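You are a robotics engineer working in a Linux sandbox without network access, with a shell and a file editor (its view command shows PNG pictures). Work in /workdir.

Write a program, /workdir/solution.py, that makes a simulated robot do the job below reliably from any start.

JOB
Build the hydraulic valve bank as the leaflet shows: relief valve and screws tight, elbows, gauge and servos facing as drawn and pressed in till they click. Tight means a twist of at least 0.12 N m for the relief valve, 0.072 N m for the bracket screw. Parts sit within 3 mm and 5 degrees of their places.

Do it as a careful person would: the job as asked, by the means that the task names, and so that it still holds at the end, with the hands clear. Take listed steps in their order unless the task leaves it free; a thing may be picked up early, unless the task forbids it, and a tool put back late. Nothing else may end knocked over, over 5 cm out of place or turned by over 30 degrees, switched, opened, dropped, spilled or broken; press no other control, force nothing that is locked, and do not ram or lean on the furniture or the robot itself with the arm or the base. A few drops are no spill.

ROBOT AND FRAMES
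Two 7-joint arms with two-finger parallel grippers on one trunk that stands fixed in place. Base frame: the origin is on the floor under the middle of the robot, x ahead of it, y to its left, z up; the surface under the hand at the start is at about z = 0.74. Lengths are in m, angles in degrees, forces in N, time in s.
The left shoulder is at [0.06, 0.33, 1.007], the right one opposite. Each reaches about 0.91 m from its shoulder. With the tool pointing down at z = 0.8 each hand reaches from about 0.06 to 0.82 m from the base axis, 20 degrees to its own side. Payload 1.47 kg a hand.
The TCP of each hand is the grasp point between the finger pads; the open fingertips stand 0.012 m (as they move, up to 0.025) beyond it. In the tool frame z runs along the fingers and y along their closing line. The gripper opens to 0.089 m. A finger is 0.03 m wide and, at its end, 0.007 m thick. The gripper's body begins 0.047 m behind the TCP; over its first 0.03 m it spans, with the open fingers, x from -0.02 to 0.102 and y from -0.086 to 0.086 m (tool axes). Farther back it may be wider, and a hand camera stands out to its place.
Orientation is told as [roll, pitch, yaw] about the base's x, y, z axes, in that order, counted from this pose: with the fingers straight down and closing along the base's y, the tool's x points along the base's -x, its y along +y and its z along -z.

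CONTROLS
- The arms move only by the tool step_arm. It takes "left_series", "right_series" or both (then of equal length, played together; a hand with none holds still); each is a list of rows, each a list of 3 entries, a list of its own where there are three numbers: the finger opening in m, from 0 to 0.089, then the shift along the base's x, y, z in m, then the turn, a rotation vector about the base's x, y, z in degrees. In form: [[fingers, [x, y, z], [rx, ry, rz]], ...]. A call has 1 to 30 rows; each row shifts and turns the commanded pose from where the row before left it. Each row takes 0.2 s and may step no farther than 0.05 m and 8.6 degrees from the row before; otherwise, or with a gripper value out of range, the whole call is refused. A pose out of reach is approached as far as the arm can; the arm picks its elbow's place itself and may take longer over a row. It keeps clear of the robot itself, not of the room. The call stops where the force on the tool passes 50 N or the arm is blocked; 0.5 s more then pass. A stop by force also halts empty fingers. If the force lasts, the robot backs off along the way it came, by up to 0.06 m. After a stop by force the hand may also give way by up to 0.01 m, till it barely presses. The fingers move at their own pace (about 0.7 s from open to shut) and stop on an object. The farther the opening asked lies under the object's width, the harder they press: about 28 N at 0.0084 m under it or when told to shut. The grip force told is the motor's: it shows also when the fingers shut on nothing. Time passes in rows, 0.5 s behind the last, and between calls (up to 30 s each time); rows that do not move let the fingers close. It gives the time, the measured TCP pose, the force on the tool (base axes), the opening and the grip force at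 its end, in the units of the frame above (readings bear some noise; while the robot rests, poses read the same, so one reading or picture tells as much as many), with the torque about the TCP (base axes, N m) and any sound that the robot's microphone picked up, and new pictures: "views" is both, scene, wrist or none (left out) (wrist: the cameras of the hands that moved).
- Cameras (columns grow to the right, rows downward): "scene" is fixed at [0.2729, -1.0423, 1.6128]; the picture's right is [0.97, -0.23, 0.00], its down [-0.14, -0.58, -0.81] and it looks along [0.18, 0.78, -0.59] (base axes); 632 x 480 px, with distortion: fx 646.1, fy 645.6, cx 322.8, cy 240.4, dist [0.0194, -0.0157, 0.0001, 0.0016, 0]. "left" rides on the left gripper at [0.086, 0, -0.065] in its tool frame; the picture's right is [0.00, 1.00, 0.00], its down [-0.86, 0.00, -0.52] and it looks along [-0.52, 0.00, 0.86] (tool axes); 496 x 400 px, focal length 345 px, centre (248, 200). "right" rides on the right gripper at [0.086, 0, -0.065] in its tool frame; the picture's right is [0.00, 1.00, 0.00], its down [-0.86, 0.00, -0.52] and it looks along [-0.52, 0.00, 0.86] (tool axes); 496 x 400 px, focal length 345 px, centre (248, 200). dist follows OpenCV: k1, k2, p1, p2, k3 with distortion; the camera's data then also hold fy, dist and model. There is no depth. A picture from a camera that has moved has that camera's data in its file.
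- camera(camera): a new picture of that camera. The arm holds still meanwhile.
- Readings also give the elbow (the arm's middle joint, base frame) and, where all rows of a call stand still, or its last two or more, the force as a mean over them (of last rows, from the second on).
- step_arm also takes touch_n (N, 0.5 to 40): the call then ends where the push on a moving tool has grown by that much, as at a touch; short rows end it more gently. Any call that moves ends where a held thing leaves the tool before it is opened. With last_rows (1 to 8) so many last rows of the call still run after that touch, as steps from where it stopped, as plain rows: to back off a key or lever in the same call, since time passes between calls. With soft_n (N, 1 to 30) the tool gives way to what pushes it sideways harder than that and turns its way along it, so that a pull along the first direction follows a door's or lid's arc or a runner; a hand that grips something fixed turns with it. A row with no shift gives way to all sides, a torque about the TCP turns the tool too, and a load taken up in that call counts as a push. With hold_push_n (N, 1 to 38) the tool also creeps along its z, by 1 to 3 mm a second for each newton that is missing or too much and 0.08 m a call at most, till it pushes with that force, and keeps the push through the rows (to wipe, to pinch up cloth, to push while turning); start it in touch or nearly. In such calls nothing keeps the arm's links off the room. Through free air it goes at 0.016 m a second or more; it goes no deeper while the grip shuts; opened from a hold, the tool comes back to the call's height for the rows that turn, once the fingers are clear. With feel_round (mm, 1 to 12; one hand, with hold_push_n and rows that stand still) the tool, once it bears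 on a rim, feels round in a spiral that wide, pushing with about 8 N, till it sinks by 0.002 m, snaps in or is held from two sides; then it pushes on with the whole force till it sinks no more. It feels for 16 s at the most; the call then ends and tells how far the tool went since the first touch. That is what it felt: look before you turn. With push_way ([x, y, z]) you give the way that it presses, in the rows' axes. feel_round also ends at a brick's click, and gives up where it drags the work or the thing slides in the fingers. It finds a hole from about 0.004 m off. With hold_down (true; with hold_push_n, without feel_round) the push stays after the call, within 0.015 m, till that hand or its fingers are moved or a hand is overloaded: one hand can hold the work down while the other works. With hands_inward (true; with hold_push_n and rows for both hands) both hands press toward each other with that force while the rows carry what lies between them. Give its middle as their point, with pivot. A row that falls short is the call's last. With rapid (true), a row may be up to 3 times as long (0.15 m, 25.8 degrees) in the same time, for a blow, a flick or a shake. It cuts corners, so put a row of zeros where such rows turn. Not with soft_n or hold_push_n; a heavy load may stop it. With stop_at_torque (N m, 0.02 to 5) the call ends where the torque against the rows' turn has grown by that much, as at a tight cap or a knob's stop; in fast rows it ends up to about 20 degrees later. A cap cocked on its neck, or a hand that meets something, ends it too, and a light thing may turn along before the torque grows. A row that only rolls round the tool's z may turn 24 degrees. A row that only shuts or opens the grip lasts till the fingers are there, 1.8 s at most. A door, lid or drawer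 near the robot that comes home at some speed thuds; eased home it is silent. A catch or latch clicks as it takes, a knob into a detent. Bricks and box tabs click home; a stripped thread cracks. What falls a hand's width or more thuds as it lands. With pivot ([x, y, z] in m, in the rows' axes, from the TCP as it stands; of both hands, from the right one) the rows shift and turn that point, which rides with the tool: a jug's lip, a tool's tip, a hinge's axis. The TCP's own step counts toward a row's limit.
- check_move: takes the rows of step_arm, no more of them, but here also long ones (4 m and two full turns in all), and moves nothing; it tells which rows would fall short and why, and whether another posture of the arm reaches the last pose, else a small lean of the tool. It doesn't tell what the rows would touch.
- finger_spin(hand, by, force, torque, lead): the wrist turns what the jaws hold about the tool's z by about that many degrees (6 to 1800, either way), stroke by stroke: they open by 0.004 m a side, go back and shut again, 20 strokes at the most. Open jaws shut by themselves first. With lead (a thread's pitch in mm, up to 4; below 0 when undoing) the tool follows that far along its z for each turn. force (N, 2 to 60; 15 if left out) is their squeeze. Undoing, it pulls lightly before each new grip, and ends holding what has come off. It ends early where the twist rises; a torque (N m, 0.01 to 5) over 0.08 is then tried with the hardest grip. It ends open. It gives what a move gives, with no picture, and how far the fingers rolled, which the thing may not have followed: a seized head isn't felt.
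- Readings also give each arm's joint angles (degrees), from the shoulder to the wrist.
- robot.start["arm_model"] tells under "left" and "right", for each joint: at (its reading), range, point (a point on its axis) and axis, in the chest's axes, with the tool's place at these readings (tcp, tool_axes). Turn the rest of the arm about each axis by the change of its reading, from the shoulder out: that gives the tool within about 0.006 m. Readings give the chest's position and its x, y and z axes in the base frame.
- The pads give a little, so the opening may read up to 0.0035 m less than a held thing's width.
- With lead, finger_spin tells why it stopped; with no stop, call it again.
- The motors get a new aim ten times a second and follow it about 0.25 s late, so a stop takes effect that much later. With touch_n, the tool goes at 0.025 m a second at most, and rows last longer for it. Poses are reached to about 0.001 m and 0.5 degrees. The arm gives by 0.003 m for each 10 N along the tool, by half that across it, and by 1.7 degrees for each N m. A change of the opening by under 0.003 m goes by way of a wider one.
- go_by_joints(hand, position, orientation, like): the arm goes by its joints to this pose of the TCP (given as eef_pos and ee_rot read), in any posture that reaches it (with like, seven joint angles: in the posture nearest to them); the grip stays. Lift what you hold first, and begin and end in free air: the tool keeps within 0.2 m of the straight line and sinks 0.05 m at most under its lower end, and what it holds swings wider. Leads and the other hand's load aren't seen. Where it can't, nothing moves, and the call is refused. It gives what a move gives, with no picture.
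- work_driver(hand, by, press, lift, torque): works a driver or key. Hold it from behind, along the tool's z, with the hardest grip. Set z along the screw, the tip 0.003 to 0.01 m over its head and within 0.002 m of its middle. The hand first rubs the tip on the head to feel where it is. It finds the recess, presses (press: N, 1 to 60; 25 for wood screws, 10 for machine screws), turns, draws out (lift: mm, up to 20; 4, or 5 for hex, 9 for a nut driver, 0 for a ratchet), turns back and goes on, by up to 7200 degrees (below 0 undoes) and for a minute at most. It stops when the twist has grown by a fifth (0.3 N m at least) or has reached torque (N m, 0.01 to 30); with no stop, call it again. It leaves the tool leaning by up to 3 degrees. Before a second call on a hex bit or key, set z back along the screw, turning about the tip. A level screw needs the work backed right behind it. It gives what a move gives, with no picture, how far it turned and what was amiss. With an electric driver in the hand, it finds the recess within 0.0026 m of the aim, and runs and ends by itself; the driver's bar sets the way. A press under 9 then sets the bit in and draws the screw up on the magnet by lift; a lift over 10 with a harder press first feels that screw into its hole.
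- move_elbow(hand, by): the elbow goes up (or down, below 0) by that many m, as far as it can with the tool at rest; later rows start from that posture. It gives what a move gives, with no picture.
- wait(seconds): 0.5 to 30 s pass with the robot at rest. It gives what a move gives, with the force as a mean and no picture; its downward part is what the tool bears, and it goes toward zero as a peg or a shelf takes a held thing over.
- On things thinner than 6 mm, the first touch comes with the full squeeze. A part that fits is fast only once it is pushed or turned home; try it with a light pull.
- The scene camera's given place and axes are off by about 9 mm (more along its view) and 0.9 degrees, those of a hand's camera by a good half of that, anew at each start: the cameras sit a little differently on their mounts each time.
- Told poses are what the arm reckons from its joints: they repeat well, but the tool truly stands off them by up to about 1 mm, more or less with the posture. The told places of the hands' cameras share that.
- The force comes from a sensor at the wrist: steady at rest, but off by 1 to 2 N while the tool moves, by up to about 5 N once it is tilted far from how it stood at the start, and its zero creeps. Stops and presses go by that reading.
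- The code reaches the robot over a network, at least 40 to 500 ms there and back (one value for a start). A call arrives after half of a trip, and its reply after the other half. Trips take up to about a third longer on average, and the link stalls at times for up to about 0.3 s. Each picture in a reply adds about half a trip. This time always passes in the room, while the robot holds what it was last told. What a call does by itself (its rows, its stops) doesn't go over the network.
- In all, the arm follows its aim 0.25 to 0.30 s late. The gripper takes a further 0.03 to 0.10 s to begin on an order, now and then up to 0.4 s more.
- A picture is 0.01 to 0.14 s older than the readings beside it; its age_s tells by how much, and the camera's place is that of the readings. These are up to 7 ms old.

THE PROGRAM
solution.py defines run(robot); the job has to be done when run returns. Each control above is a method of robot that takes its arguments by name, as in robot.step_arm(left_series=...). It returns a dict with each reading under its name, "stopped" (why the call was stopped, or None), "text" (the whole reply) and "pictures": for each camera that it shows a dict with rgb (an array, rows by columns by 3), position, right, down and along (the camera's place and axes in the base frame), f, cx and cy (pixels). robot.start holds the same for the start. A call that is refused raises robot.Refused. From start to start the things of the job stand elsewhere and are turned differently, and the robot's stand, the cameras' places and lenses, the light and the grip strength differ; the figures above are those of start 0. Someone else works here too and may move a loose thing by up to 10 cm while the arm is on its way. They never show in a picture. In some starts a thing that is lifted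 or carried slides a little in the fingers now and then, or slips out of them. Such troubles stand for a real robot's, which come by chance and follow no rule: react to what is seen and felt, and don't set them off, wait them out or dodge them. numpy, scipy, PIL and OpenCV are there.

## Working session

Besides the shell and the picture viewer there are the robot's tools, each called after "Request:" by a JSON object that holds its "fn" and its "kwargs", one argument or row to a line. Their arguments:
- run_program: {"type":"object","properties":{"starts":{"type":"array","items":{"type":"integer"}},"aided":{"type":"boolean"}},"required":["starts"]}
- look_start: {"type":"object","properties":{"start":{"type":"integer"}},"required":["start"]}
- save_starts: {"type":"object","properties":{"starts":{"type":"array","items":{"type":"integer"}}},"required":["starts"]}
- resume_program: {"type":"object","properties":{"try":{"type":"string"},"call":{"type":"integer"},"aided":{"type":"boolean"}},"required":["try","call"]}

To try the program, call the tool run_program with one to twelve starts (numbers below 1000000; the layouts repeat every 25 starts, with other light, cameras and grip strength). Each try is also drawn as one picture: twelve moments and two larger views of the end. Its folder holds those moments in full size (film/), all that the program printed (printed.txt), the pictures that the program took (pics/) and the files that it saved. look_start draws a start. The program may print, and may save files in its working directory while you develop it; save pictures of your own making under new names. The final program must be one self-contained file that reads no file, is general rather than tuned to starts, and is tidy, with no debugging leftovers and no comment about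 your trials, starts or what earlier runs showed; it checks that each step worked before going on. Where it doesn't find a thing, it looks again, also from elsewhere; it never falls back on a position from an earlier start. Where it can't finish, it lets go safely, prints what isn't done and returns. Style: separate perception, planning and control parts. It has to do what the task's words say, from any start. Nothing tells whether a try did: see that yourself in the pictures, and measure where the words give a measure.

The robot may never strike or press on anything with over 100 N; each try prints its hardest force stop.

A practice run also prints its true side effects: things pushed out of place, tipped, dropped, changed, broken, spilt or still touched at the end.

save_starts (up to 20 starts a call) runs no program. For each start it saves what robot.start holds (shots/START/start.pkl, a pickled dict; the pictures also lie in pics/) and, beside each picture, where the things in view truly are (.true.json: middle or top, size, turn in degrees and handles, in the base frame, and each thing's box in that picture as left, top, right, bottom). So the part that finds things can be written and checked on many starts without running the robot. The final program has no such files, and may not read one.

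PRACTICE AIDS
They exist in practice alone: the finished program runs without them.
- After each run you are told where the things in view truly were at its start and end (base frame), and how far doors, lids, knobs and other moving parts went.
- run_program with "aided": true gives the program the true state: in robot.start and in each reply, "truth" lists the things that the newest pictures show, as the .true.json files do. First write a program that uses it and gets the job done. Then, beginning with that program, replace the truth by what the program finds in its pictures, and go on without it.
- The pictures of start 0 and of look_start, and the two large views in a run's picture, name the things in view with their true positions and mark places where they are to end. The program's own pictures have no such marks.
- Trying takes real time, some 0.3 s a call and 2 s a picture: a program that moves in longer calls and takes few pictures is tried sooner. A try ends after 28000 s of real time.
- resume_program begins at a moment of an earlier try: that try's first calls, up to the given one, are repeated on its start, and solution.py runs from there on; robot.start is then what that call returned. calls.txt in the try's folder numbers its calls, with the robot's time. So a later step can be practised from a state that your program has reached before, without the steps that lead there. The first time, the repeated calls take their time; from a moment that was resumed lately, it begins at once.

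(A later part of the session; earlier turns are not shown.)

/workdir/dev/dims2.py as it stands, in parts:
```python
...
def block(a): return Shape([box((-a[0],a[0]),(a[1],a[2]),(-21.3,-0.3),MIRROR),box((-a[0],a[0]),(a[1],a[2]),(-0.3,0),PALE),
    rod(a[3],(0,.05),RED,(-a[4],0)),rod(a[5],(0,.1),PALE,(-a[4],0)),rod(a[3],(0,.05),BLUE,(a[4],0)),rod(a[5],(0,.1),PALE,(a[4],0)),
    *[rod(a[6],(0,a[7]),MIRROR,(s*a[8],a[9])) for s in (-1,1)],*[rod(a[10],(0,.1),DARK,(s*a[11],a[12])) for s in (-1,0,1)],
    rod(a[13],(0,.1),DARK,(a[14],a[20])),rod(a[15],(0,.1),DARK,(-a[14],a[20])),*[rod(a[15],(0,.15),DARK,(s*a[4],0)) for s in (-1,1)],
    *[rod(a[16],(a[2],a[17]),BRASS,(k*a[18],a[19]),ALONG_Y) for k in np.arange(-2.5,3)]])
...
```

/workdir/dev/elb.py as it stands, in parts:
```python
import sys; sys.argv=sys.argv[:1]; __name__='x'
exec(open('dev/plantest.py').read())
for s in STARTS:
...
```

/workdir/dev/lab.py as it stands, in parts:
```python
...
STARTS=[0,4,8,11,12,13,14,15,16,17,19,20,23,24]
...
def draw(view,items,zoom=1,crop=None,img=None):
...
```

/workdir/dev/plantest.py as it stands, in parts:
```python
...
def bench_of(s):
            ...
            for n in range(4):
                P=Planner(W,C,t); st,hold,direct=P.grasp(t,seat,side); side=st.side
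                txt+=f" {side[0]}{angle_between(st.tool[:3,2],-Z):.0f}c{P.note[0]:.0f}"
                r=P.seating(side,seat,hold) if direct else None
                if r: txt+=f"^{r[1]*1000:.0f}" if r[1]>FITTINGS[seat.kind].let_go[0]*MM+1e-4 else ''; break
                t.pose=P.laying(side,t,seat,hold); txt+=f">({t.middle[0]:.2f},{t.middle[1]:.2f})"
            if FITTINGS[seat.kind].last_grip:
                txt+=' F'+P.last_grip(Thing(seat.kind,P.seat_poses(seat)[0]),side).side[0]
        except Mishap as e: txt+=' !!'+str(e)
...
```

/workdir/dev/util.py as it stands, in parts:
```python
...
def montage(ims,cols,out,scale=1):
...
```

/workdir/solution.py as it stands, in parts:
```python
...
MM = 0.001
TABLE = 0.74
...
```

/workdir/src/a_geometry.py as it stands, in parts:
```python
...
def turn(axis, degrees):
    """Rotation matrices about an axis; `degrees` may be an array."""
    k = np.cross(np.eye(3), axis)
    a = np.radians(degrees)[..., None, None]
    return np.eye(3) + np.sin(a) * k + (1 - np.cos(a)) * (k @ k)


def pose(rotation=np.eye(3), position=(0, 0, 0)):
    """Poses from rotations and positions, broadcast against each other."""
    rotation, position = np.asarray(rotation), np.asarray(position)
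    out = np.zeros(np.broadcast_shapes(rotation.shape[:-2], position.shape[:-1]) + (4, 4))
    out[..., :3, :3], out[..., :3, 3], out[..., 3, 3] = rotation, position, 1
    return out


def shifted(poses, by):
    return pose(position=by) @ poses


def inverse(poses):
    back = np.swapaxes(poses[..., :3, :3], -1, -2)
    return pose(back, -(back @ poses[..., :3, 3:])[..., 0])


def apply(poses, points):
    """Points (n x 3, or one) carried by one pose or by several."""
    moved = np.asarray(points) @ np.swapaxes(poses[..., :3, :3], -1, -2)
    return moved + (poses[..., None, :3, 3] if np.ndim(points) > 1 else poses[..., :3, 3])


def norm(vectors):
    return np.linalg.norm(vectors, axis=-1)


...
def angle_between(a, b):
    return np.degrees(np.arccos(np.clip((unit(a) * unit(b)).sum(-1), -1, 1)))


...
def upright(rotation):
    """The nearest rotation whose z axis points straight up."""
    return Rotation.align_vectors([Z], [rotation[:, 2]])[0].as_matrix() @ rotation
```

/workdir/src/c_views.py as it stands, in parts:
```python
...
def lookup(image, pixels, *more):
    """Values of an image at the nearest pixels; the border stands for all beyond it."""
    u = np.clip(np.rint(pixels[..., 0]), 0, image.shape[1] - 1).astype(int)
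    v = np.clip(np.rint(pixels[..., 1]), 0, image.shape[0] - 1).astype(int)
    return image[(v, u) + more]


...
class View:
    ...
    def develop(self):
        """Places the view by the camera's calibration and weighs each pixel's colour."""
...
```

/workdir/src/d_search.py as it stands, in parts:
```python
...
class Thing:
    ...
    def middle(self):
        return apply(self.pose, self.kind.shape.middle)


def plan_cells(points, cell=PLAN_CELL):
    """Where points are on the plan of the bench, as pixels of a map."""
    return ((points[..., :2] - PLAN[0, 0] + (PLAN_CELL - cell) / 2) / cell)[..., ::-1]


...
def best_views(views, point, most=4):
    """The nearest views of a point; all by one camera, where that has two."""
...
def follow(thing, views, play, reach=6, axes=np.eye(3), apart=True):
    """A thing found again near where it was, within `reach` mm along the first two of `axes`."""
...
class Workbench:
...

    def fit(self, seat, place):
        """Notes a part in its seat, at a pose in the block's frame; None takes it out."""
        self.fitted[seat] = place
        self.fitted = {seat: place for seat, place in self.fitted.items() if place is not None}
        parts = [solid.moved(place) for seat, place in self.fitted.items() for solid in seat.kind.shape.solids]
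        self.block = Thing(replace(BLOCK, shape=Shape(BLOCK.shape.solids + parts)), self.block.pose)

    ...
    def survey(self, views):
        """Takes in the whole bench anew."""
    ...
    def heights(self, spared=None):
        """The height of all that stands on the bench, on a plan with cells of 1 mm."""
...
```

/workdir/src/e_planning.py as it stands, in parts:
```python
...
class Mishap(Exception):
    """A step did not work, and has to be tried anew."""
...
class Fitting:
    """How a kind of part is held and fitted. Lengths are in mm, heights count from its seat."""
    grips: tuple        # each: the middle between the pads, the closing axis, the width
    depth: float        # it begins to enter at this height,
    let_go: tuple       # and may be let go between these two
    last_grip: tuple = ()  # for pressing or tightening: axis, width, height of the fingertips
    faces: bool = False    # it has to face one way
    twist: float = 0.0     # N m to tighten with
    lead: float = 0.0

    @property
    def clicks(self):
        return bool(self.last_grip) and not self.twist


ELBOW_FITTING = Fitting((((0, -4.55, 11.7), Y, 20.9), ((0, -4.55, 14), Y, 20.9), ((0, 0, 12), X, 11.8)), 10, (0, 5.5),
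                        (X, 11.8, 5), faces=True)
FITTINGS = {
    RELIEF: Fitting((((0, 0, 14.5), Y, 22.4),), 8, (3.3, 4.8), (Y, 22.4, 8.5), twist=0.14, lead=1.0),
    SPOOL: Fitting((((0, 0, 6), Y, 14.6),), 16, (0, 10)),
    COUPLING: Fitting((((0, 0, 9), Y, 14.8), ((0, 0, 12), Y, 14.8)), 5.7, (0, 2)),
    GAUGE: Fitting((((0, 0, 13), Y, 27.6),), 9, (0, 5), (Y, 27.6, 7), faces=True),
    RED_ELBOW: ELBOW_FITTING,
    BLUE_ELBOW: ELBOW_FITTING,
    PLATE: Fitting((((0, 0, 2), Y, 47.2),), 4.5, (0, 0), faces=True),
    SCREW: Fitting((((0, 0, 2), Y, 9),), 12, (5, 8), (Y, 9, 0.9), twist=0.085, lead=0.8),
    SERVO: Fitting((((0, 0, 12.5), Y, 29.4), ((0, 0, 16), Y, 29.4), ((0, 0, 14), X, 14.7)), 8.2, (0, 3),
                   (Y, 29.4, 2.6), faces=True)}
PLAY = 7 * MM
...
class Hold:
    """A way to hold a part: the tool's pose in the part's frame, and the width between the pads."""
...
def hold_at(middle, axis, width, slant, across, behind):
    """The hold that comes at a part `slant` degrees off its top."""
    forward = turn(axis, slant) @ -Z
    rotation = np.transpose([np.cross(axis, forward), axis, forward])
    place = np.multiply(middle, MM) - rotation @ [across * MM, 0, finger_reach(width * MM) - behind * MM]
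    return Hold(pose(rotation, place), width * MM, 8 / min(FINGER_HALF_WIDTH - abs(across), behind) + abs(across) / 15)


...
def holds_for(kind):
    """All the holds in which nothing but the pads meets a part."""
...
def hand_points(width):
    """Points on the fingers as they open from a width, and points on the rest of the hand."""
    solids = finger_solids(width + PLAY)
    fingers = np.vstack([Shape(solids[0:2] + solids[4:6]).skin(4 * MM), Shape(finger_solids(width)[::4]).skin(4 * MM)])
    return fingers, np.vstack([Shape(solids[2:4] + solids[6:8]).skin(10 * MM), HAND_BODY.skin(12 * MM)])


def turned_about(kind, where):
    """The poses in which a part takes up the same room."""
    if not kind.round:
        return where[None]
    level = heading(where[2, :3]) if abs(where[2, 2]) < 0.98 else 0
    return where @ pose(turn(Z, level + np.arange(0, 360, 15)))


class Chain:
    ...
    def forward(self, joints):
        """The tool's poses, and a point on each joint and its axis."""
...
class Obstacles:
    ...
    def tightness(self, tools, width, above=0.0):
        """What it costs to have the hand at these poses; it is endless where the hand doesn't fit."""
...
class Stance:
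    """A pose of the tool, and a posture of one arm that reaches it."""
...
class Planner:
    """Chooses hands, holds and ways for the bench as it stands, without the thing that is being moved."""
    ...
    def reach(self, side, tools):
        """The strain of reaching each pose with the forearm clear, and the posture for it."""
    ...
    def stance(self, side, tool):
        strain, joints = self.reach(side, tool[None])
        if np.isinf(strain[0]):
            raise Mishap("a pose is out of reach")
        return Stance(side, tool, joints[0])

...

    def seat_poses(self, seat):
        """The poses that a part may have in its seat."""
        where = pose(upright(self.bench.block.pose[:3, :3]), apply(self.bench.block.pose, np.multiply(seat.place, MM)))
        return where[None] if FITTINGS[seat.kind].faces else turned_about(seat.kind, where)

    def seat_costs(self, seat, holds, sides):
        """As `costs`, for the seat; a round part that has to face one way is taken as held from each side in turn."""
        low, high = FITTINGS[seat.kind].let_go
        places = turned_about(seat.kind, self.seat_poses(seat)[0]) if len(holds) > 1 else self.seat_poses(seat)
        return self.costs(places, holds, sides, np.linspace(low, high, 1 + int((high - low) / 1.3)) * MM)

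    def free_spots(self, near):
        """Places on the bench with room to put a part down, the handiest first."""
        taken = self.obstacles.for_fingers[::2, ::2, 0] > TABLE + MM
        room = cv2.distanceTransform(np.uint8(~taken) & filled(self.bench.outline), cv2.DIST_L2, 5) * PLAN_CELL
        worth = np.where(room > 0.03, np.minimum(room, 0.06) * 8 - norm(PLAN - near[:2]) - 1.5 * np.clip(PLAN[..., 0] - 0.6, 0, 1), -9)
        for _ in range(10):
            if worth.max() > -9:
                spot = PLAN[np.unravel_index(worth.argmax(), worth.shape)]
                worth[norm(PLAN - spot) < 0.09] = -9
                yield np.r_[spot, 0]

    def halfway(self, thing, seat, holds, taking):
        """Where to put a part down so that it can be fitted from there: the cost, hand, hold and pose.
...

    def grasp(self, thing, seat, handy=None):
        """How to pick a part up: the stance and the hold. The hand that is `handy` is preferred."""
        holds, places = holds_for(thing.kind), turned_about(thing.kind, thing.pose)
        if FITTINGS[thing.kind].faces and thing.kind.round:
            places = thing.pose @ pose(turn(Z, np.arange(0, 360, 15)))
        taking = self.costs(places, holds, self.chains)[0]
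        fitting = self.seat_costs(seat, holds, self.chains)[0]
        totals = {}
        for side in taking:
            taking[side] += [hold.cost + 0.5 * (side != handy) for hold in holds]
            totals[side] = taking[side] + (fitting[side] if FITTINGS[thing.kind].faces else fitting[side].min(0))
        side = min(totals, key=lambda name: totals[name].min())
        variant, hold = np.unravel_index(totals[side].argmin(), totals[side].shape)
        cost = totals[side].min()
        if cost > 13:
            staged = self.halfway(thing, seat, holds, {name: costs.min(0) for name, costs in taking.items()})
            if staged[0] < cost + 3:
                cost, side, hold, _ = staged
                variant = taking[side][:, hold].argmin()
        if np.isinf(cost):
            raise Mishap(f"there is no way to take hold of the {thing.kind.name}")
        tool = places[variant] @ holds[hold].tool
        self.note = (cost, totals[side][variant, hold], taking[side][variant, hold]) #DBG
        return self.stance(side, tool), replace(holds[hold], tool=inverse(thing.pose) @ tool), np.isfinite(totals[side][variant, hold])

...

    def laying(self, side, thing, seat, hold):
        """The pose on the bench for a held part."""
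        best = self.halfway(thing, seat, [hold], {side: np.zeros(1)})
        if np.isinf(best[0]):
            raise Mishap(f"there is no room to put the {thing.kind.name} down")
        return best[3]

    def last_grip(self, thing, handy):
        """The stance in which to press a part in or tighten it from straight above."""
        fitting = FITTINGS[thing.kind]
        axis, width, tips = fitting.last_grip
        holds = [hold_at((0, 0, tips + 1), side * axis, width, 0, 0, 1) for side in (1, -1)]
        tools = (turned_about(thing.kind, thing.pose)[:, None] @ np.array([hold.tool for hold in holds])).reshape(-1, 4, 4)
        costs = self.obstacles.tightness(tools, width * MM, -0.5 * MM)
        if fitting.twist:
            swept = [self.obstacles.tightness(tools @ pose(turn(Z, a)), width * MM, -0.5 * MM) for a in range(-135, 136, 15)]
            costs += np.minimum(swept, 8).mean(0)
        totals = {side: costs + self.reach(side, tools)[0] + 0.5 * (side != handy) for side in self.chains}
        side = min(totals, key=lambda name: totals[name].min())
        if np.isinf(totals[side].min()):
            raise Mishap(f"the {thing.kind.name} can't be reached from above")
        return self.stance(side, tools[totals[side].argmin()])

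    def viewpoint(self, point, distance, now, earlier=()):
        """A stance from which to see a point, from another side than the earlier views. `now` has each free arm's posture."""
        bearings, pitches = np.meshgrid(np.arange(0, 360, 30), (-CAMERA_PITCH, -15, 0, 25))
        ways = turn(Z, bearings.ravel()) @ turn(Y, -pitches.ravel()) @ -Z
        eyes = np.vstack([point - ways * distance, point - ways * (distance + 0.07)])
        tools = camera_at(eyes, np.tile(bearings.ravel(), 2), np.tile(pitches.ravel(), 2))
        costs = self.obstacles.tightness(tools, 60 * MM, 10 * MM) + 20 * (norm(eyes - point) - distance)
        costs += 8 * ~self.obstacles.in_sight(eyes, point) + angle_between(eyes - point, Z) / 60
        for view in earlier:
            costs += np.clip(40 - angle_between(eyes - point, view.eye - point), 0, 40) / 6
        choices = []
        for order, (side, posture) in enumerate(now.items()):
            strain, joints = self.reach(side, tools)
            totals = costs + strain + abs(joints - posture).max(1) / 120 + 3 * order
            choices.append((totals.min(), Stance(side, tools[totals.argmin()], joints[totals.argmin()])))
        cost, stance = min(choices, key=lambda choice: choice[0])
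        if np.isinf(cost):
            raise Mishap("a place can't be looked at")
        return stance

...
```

```bash
cd /workdir; python - <<'E'
import re
p='src/e_planning.py'; s=open(p).read()
s=s.replace('''    faces: bool = False    # it has to face one way
''','''    swivels: bool = True   # it goes in facing any way
''')
s=s.replace('''(X, 11.8, 5), faces=True)''','''(X, 11.8, 5))''').replace('''(Y, 27.6, 7), faces=True)''','''(Y, 27.6, 7))''')
s=s.replace('''(0, 0), faces=True)''','''(0, 0), swivels=False)''').replace('''(Y, 29.4, 2.6), faces=True)''','''(Y, 29.4, 2.6), swivels=False)''')
a=s.index('    def seat_poses(self, seat):'); b=s.index('    def free_spots')
s=s[:a]+'''    def seat_costs(self, seat, holds, sides):
        """As `costs`, for each of the turns that a part may have in its seat."""
        low, high = FITTINGS[seat.kind].let_go
        places = self.bench.seat_pose(seat) @ pose(turn(Z, FITTINGS[seat.kind].turns))
        return self.costs(places, holds, sides, np.linspace(low, high, 1 + int((high - low) / 1.3)) * MM)

'''+s[b:]
s=s.replace('''        return bool(self.last_grip) and not self.twist
''','''        return bool(self.last_grip) and not self.twist

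    @property
    def turns(self):
        return np.arange(-180, 180, 15) if self.swivels else np.zeros(1)
''')
a=s.index('    def grasp(self'); b=s.index('    def laying')
s=s[:a]+'''    def grasp(self, thing, seat, handy):
        """How to pick a part up: the stance and the hold. The hand that is `handy` is preferred."""
        holds, places = holds_for(thing.kind), turned_about(thing.kind, thing.pose)
        taking = self.costs(places, holds, self.chains)[0]
        for side in taking:
            taking[side] += [hold.cost + 0.5 * (side != handy) for hold in holds]
        least = {side: costs.min(0) for side, costs in taking.items()}
        if np.isinf(list(least.values())).all():
            raise Mishap(f"there is no way to take hold of the {thing.kind.name}")
        fitting = self.seat_costs(seat, holds, self.chains)[0]
        totals = {side: least[side] + fitting[side].min(0) for side in least}
        side = min(totals, key=lambda name: totals[name].min())
        cost, hold = totals[side].min(), totals[side].argmin()
        if cost > 13:
            staged = self.halfway(thing, seat, holds, least)
            cost, side, hold = staged[:3] if staged[0] < cost + 3 else (cost, side, hold)
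        if np.isinf(cost):
            raise Mishap(f"there is no way to bring the {thing.kind.name} to its seat")
        tool = places[taking[side][:, hold].argmin()] @ holds[hold].tool
        self.note = (cost, totals[side][hold], least[side][hold]) #DBG
        return self.stance(side, tool), replace(holds[hold], tool=inverse(thing.pose) @ tool)

    def seating(self, side, seat, hold):
        """For a held part, its turn in the seat and the height at which to let it go; None if it can't get there."""
        costs, rises = self.seat_costs(seat, [hold], [side])
        turns = FITTINGS[seat.kind].turns
        costs = costs[side][:, 0] + abs(turns) / 180 * (not seat.kind.round)
        return (turns[costs.argmin()], rises[costs.argmin(), 0]) if np.isfinite(costs.min()) else None

'''+s[b:]
a=s.index('    def last_grip(self'); b=s.index('    def viewpoint')
s=s[:a]+'''    def last_grip(self, thing, sweep, handy):
        """The stance and the hold in which to work a part from straight above, turning it through the angles of `sweep`."""
        axis, width, tips = FITTINGS[thing.kind].last_grip
        holds = [hold_at((0, 0, tips + 1), side * axis, width, 0, 0, 1) for side in (1, -1)]
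        tools = (turned_about(thing.kind, thing.pose)[:, None] @ np.array([hold.tool for hold in holds])).reshape(-1, 4, 4)
        swept = [self.obstacles.tightness(tools @ pose(turn(Z, -angle)), width * MM, -0.5 * MM) for angle in sweep]
        costs = self.obstacles.tightness(tools, width * MM, -0.5 * MM) + np.minimum(swept, 20).mean(0)
        totals = {}
        for side, chain in self.chains.items():
            strain, joints = self.reach(side, tools)
            rolls = joints[:, 6, None] + np.outer(chain.forward(joints)[2][:, 6, 2], sweep)
            totals[side] = costs + strain + 0.5 * (side != handy) + np.clip(abs(rolls).max(1) - chain.high[6], 0, None) / 5
        side = min(totals, key=lambda name: totals[name].min())
        if np.isinf(totals[side].min()):
            raise Mishap(f"the {thing.kind.name} can't be reached from above")
        tool = tools[totals[side].argmin()]
        return self.stance(side, tool), Hold(inverse(thing.pose) @ tool, width * MM)

    def hover(self, stance, width, offsets):
        """The stance at the first of some offsets (mm back along the fingers, mm up) that is free and within reach."""
        chain = self.chains[stance.side]
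        tools = shifted(stance.tool, np.array(offsets) @ [-stance.tool[:3, 2], Z] * MM)
        joints, reached = chain.follow(tools, np.tile(stance.joints, (len(tools), 1)))
        free = reached & np.isfinite(self.obstacles.tightness(tools, width))
        if not free.any():
            raise Mishap("there is no room over the place")
        return Stance(stance.side, tools[free.argmax()], joints[free.argmax()])

'''+s[b:]
open(p,'w').write(s)
p='src/d_search.py'; s=open(p).read()
s=s.replace('''    def fit(self, seat, place):''','''    def seat_pose(self, seat):
        return pose(upright(self.block.pose[:3, :3]), apply(self.block.pose, np.multiply(seat.place, MM)))

    def fit(self, seat, place):''')
open(p,'w').write(s)
p='dev/plantest.py'; s=open(p).read()
s=s.replace("st,hold,direct=P.grasp(t,seat,side)","st,hold=P.grasp(t,seat,side)").replace("r=P.seating(side,seat,hold) if direct else None","r=P.seating(side,seat,hold)")
s=s.replace("txt+=' F'+P.last_grip(Thing(seat.kind,P.seat_poses(seat)[0]),side).side[0]","txt+=' F'+P.last_grip(Thing(seat.kind,W.seat_pose(seat)@pose(turn(Z,r[0] if r else 0))),np.linspace(0,-r[0] if r else 0,7),side)[0].side[0]")
s=s.replace("""if r: txt+=f"^{r[1]*1000:.0f}" if r[1]>FITTINGS[seat.kind].let_go[0]*MM+1e-4 else ''; break""","""if r: txt+=(f"^{r[1]*1000:.0f}" if r[1]>FITTINGS[seat.kind].let_go[0]*MM+1e-4 else '')+(f"t{r[0]}" if 'elb' in seat.name else ''); break""")
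open(p,'w').write(s)
E
export OMP_NUM_THREADS=1 OPENBLAS_NUM_THREADS=1; (timeout 550 python dev/plantest.py 8 0 4 11 > tmp/o1 2>&1 & timeout 550 python dev/plantest.py 12 13 19 23 > tmp/o2 2>&1; wait); cat tmp/o1 tmp/o2
```

```text
8 55s rele r0c2 Fr | spo1 r0c2^1 | spo2 l0c3^1 | spo3 l0c3^1 | cou1 l0c2 | cou2 l0c2 | cou3 l0c2 | gaue l2c2 Fl | bluw r0c9>(0.45,-0.13) r65c8t75 Fr [22s] | redw !!there is no way to take hold of the red elbow | sere r0c1 | bra1 r0c2 Fr | bra2 r0c2 Fr | ser1 r0c6>(0.46,0.04) r65c6^2 Fr | ser2 l0c8>(0.56,0.23) l65c9^2 Fl | ser3 l0c8>(0.57,0.27) l60c9^3 Fl
0 67s rele r0c2 Fr | spo1 r0c2^1 | spo2 r1c2^1 | spo3 r0c3^1 | cou1 l0c2 | cou2 l0c2 | cou3 l0c2 | gaue r0c2 Fr | bluw r65c9^3t0 Fr | redw r0c5>(0.47,0.06) r65c7t0 Fr [20s] | sere r0c1 | bra1 r20c3 Fr | bra2 r0c2 Fr | ser1 l40c12>(0.47,0.09) l65c6^2 Fl | ser2 !!there is no way to take hold of the servo | ser3 l0c42>(0.68,0.34) l0c42>(0.68,0.34) l0c42>(0.68,0.34) l0c42>(0.68,0.34) Fl [15s]
4 54s rele r0c2 Fr | spo1 r10c3^3 | spo2 l10c3^3 | spo3 l10c4^4 | cou1 l0c2 | cou2 l27c4 | cou3 l10c2 | gaue l1c2 Fl | bluw !!there is no way to bring the blue elbow to its seat [11s] | redw l65c7^3t-15 Fl | sere !!there is no way to take hold of the servo plate | bra1 l0c2 Fl | bra2 r0c2 Fr | ser1 l65c6^2 Fl | ser2 !!there is no way to take hold of the servo | ser3 l0c42>(0.57,0.09) l0c42>(0.60,0.35) l0c42>(0.57,0.09) l0c42>(0.60,0.35) Fr [14s]
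11 50s rele r0c2 Fr | spo1 r0c2^1 | spo2 r0c6 | spo3 r0c3^1 | cou1 r0c2 | cou2 l0c2 | cou3 l0c2 | gaue r0c2 Fr | bluw r65c7t90 Fr | redw !!there is no way to take hold of the red elbow | sere r10c1 | bra1 r0c2 Fr | bra2 r0c2 Fr | ser1 r0c5>(0.54,0.02) l65c6^2 Fl | ser2 l0c42>(0.59,0.11) l0c42>(0.59,0.19) l0c42>(0.59,0.19) l0c42>(0.59,0.19) Fl [15s] | ser3 !!there is no way to take hold of the servo
12 57s rele r0c2 Fr | spo1 r0c2^1 | spo2 r0c2^1 | spo3 r10c4^4 | cou1 r1c2 | cou2 r0c2 | cou3 r0c2 | gaue r10c2 Fr | bluw r65c8t120 Fr | redw r0c9>(0.41,-0.44) r65c7^3t-15 Fr [22s] | sere r0c1 | bra1 r0c2 Fr | bra2 r0c2 Fr | ser1 !!there is no way to take hold of the servo | ser2 !!there is no way to take hold of the servo | ser3 r40c11>(0.69,-0.44) r60c9^3 Fr
13 86s rele r0c4 Fr | spo1 r0c2 | spo2 !!there is no way to take hold of the spool | spo3 l0c3 | cou1 l0c2 | cou2 l0c2 | cou3 l10c2 | gaue r0c2 Fr | bluw r0c7>(0.51,0.12) r65c7t0 Fr [20s] | redw r0c6>(0.53,-0.36) r65c7t15 Fr [22s] | sere r10c1 | bra1 !!there is no way to take hold of the bracket screw | bra2 !!there is no way to take hold of the bracket screw | ser1 l65c8 Fl | ser2 l0c43>(0.52,0.39) l0c42>(0.52,0.38) l0c42>(0.52,0.38) l0c42>(0.52,0.38) Fl [14s] | ser3 l25c43>(0.61,0.38) l0c42>(0.52,0.38) l0c42>(0.52,0.38) l0c42>(0.52,0.38) Fl [13s]
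19 99s rele r10c2 Fl | spo1 r2c2^1 | spo2 l10c3^3 | spo3 l0c3^1 | cou1 l0c2 | cou2 l0c2 | cou3 l11c3 | gaue r0c2 Fr | bluw r0c8>(0.55,-0.07) l60c8^6t165 Fl [23s] | redw l0c6>(0.55,-0.07) r65c8^3t-15 Fr [22s] | sere !!there is no way to take hold of the servo plate | bra1 r0c2 Fr | bra2 r0c2 Fr | ser1 r25c6>(0.56,-0.03) r65c6^2 Fr | ser2 r0c43>(0.74,-0.13) r0c42>(0.56,0.04) r0c42>(0.52,0.11) r0c42>(0.52,0.14) Fr [13s] | ser3 l50c47>(0.61,0.35) l0c42>(0.54,0.40) l0c42>(0.54,0.40) l0c42>(0.54,0.40) Fl [15s]
23 55s rele r0c2 Fr | spo1 r0c3^1 | spo2 r0c2^1 | spo3 l0c3^1 | cou1 l0c2 | cou2 l0c2 | cou3 l4c2 | gaue r25c4 Fr | bluw !!there is no way to take hold of the blue elbow | redw r0c10>(0.56,0.14) r65c8^1t15 Fr [21s] | sere l40c5 | bra1 r0c2 Fr | bra2 l0c2 Fl | ser1 l25c7>(0.56,0.39) l65c6^2 Fl | ser2 l1c3 Fl | ser3 l0c8>(0.60,0.39) l65c8^2 Fl
```

```bash
cd /workdir; cat > dev/nohold.py <<'E'
import sys; A=[int(a) for a in sys.argv[1:]]; sys.argv=sys.argv[:1]; __name__='x'
exec(open('dev/plantest.py').read())
ims=[]
for s in A or STARTS:
    W,C=bench_of(s); vs=None
    for t in W.loose:
        P=Planner(W,C,t); H=holds_for(t.kind); pl=turned_about(t.kind,t.pose)
        tk=P.costs(pl,H,C)[0]; best=min(c.min() for c in tk.values())
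        if best>6:
            tools=(pl[:,None]@np.array([h.tool for h in H])); ok=(angle_between(tools[...,:3,2],-Z)<67)&(abs(tools[...,2,1])<.72)
            ws=np.broadcast_to([h.width for h in H],ok.shape); ti=min(P.obstacles.tightness(tools[ok&(ws==w)],w).min(initial=np.inf) for w in np.unique(ws))
            print(len(ims)//2,s,t.kind.name,t.middle,f"best {best:.1f} tight {ti}",t.pose[2,:3])
            if vs is None: cams,V,T=survey(s); vs=[v.develop() for h in V for v in V[h]]
            v=best_views(vs,t.middle)[0]; ims.append(cv2.putText(draw(v,[(t.kind.shape,t.pose)],zoom=1.6,crop=(t.middle,60)),str(len(ims)//2),(2,16),0,.6,(255,255,255),2))
            h=(W.heights()-TABLE)*1000; c=np.int32(plan_cells(t.middle,MM)); h=h[c[1]-64:c[1]+64,c[0]-64:c[0]+64][::-1,::-1]
            ims.append(cv2.resize(cv2.applyColorMap(np.uint8(np.clip(np.sqrt(np.maximum(h,0))*25,0,255)),cv2.COLORMAP_TURBO)[...,::-1],(192,192)))
montage(ims,8,f'tmp/n{A[0]}.png')
E
export OMP_NUM_THREADS=1 OPENBLAS_NUM_THREADS=1; (timeout 550 python dev/nohold.py 0 4 8 11 12 13 14 > tmp/o1 2>&1 & timeout 550 python dev/nohold.py 15 16 17 19 20 23 24 > tmp/o2 2>&1; wait); cat tmp/o1 tmp/o2
```

```text
0 0 servo [0.65 0.25 0.76] best inf tight inf [0.77 0.07 0.63]
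1 4 servo plate [0.8  0.03 0.76] best inf tight 0.0 [ 0. -0.  1.]
2 4 servo [0.51 0.18 0.75] best inf tight inf [-1.  0. -0.]
3 4 red elbow [ 0.54 -0.07  0.75] best inf tight inf [-1.  0. -0.]
4 8 red elbow [ 0.53 -0.29  0.75] best inf tight inf [-1. -0.  0.]
5 11 red elbow [ 0.48 -0.19  0.74] best inf tight inf [-0.67  0.5   0.55]
6 12 servo [ 0.7  -0.41  0.75] best inf tight inf [-1.  0. -0.]
7 12 servo [ 0.77 -0.42  0.75] best inf tight 0.0 [-1.  0. -0.]
8 13 spool [0.6  0.26 0.75] best inf tight inf [0.99 0.07 0.12]
9 13 bracket screw [ 0.46 -0.36  0.75] best inf tight inf [ 0. -0. -1.]
10 13 bracket screw [ 0.45 -0.1   0.75] best inf tight inf [ 0.  0. -1.]
11 14 blue elbow [ 0.58 -0.21  0.75] best inf tight inf [-1.  0.  0.]
0 15 servo [0.57 0.11 0.75] best inf tight inf [-1.  0.  0.]
1 15 red elbow [ 0.6  -0.19  0.75] best inf tight inf [-1. -0.  0.]
2 16 red elbow [ 0.57 -0.19  0.75] best inf tight inf [0.51 0.71 0.48]
3 16 blue elbow [ 0.42 -0.35  0.75] best inf tight inf [ 0. -1. -0.]
4 17 blue elbow [0.93 0.28 0.75] best inf tight inf [-1.  0.  0.]
Traceback (most recent call last):
  File "/workdir/dev/nohold.py", line 14, in <module>
    v=best_views(vs,t.middle)[0]; ims.append(cv2.putText(draw(v,[(t.kind.shape,t.pose)],zoom=1.6,crop=(t.middle,60)),str(len(ims)//2),(2,16),0,.6,(255,255,255),2))
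      ~~~~~~~~~~~~~~~~~~~~~~~^^^
IndexError: list index out of range
```

```bash
cd /workdir; export OMP_NUM_THREADS=1 OPENBLAS_NUM_THREADS=1; (timeout 550 python dev/nohold.py 15 16 > tmp/o1 2>&1 & timeout 550 python dev/nohold.py 19 20 23 24 > tmp/o2 2>&1; wait); cat tmp/o2; python -c "
import cv2,numpy as np
I=[cv2.imread(f'tmp/n{k}.png') for k in (0,15,19)]; I=[i for i in I if i is not None]; w=max(i.shape[1] for i in I)
cv2.imwrite('tmp/a.png',np.vstack([np.pad(i,((0,0),(0,w-i.shape[1]),(0,0))) for i in I]))"
```

```text
0 19 servo plate [ 0.81 -0.03  0.76] best inf tight 0.0 [-0. -0.  1.]
1 20 blue elbow [ 0.58 -0.14  0.75] best inf tight inf [-1. -0.  0.]
2 20 bracket screw [ 0.49 -0.42  0.75] best inf tight inf [ 0. -0. -1.]
3 23 blue elbow [ 0.51 -0.07  0.75] best inf tight inf [-0.05 -1.    0.08]
4 24 red elbow [ 0.52 -0.21  0.75] best inf tight inf [-1.  0.  0.]
```

View /workdir/tmp/a.png

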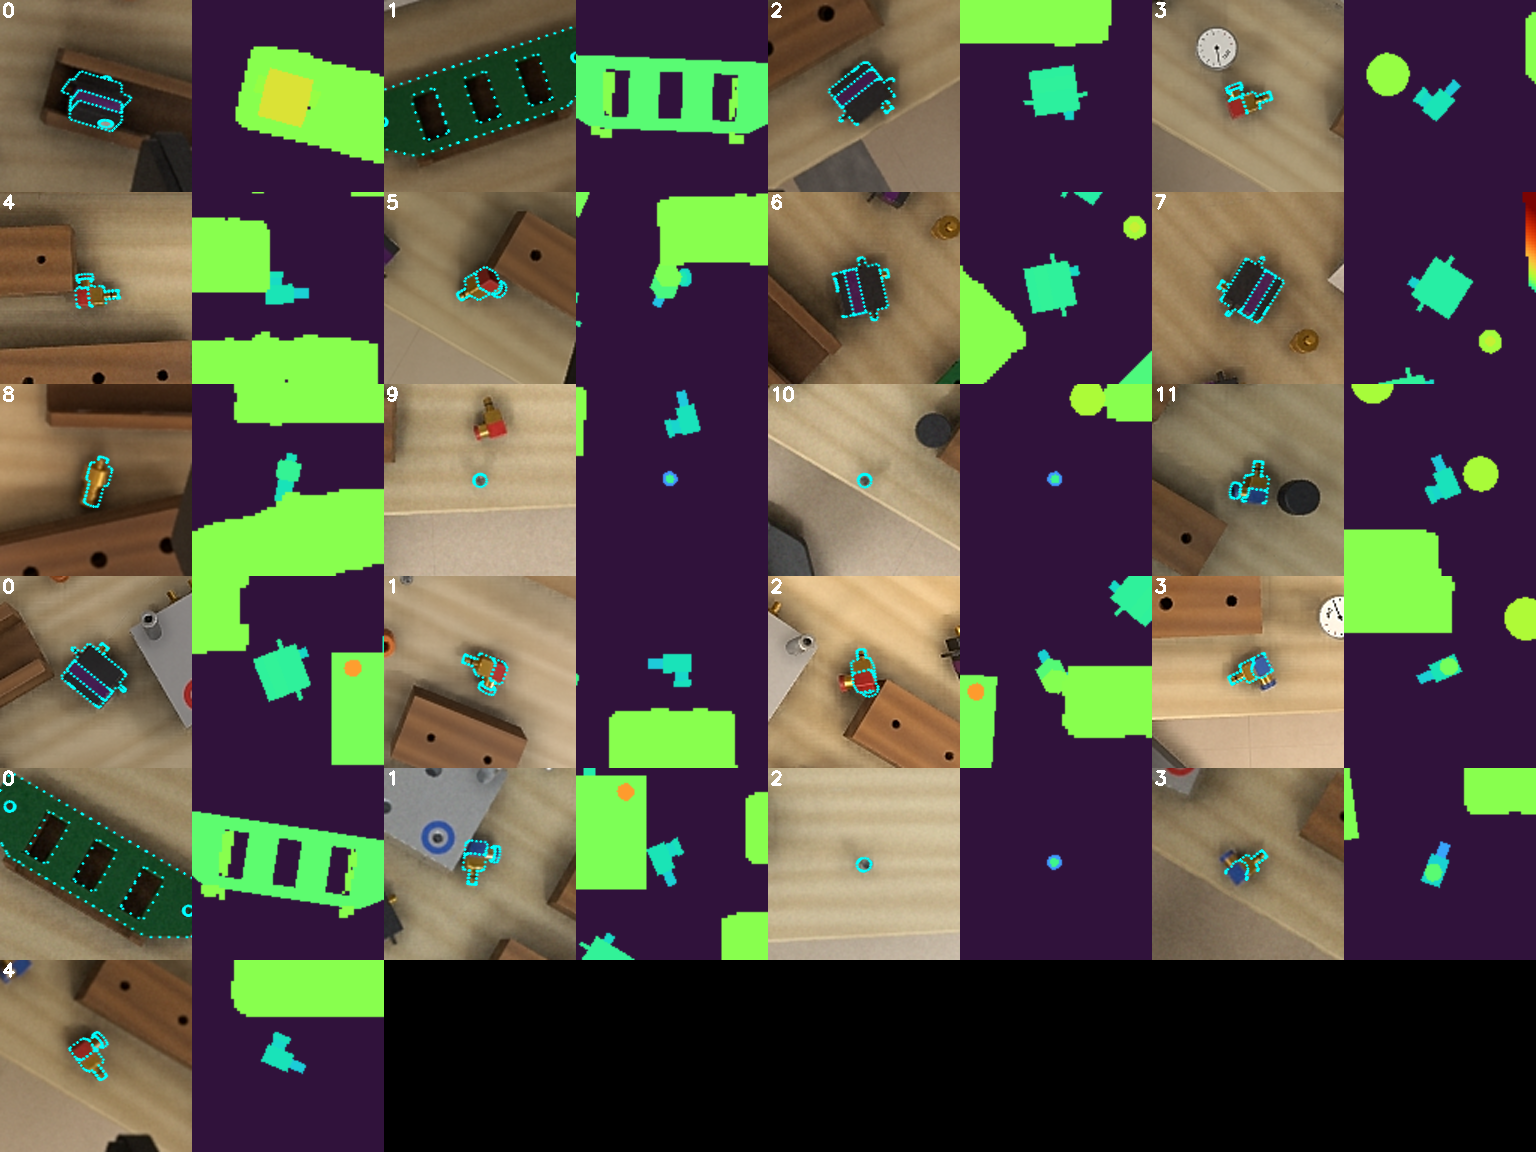

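```bash
cd /workdir; cat > dev/elb.py <<'E'
import sys; sys.argv=sys.argv[:1]; __name__='x'
exec(open('dev/plantest.py').read())
for s,p in ((4,(.51,.18)),(4,(.54,-.07)),(12,(.7,-.41)),(15,(.57,.11)),(15,(.6,-.19)),(16,(.42,-.35)),(23,(.51,-.07)),(24,(.52,-.21))):
    W,C=bench_of(s); t=min(W.loose,key=lambda t:norm(t.middle[:2]-p)); P=Planner(W,C,t)
    print(s,t.kind.name,f"low {(apply(t.pose,t.kind.shape.corners)[:,2].min()-TABLE)*1000:.1f}",end=' ')
    for h in holds_for(t.kind):
        T=t.pose@h.tool
        if angle_between(T[:3,2],-Z)<6 and T[2,3]>0.7:
            f,b=hand_points(h.width); F=apply(T,f); B=apply(T,b)
            print(f"({(F[:,2]-lookup(P.obstacles.for_fingers,plan_cells(F,MM))[:,0]).min()*1000:.1f},{(B[:,2]-lookup(P.obstacles.for_body,plan_cells(B,MM))[:,0]).min()*1000:.0f})",end='')
    print()
E
python dev/elb.py | cut -c1-330
```

```text
4 servo low -0.3 (-21.9,9)(-20.4,10)(-21.9,9)(-20.4,10)(-19.9,11)(-18.9,12)(-21.9,9)(-20.4,10)(-21.9,9)(-20.4,10)(-19.9,11)(-18.9,12)
4 red elbow low -0.2 (-25.5,5)(-23.5,7)(-22.0,8)(-24.5,6)(-24.5,6)(-23.0,7)(-23.0,7)(-22.5,8)(-21.5,9)(-25.5,5)(-23.5,7)(-22.0,8)(-24.5,6)(-24.5,6)(-23.0,7)(-23.0,7)(-22.5,8)(-21.5,9)(-25.5,5)(-23.5,7)(-22.0,8)(-24.5,6)(-24.5,6)(-23.0,7)(-23.0,7)(-22.5,8)(-21.5,9)(-25.5,5)(-23.5,7)(-22.0,8)(-24.5,6)(-24.5,6)(-23.0,7)(-23.0,7)(-2
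12 servo low -0.0 (-21.6,9)(-20.1,10)(-21.6,9)(-20.1,10)(-19.6,11)(-18.6,12)(-21.6,9)(-20.1,10)(-21.6,9)(-20.1,10)(-19.6,11)(-18.6,12)
15 servo low -0.0 (-21.1,9)(-20.1,10)(-21.1,9)(-20.1,10)(-19.1,11)(-18.1,12)(-21.1,9)(-20.1,10)(-21.1,9)(-20.1,10)(-19.1,11)(-18.1,12)
15 red elbow low -0.5 (-13.4,6)(-11.4,8)(-9.9,9)(-12.4,7)(-12.4,7)(-10.9,8)(-10.9,8)(-10.4,9)(-9.4,10)(-13.4,6)(-11.4,8)(-9.9,9)(-12.4,7)(-12.4,7)(-10.9,8)(-10.9,8)(-10.4,9)(-9.4,10)(-13.4,6)(-11.4,8)(-9.9,9)(-12.4,7)(-12.4,7)(-10.9,8)(-10.9,8)(-10.4,9)(-9.4,10)(-13.4,6)(-11.4,8)(-9.9,9)(-12.4,7)(-12.4,7)(-10.9,8)(-10.9,8)(-10.4
16 blue elbow low -0.0 (-13.2,6)(-11.2,8)(-9.7,9)(-12.2,7)(-12.2,7)(-10.7,8)(-10.7,8)(-10.2,9)(-9.2,10)(-13.2,6)(-11.2,8)(-9.7,9)(-12.2,7)(-12.2,7)(-10.7,8)(-10.7,8)(-10.2,9)(-9.2,10)
23 blue elbow low -4.1 (-6.1,23)(-4.1,25)(-2.6,26)(-5.8,23)(-4.5,25)(-4.5,25)(-2.7,26)(-2.1,27)(-1.1,28)(-6.1,23)(-4.1,25)(-2.6,26)(-4.5,25)(-5.8,23)(-2.7,26)(-4.5,25)(-4.1,25)(-3.2,26)
24 red elbow low -0.4 (-24.5,6)(-22.5,8)(-21.0,9)(-23.5,7)(-23.3,7)(-22.0,8)(-21.8,8)(-10.3,9)(-9.3,10)(-24.5,6)(-22.5,8)(-21.0,9)(-23.3,7)(-23.5,7)(-21.8,8)(-22.0,8)(-21.5,9)(-20.5,10)(-24.5,6)(-22.5,8)(-21.0,9)(-23.5,7)(-23.3,7)(-22.0,8)(-21.8,8)(-21.3,9)(-20.3,10)(-24.5,6)(-22.5,8)(-21.0,9)(-23.3,7)(-23.5,7)(-21.8,8)(-22.0,8)
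```

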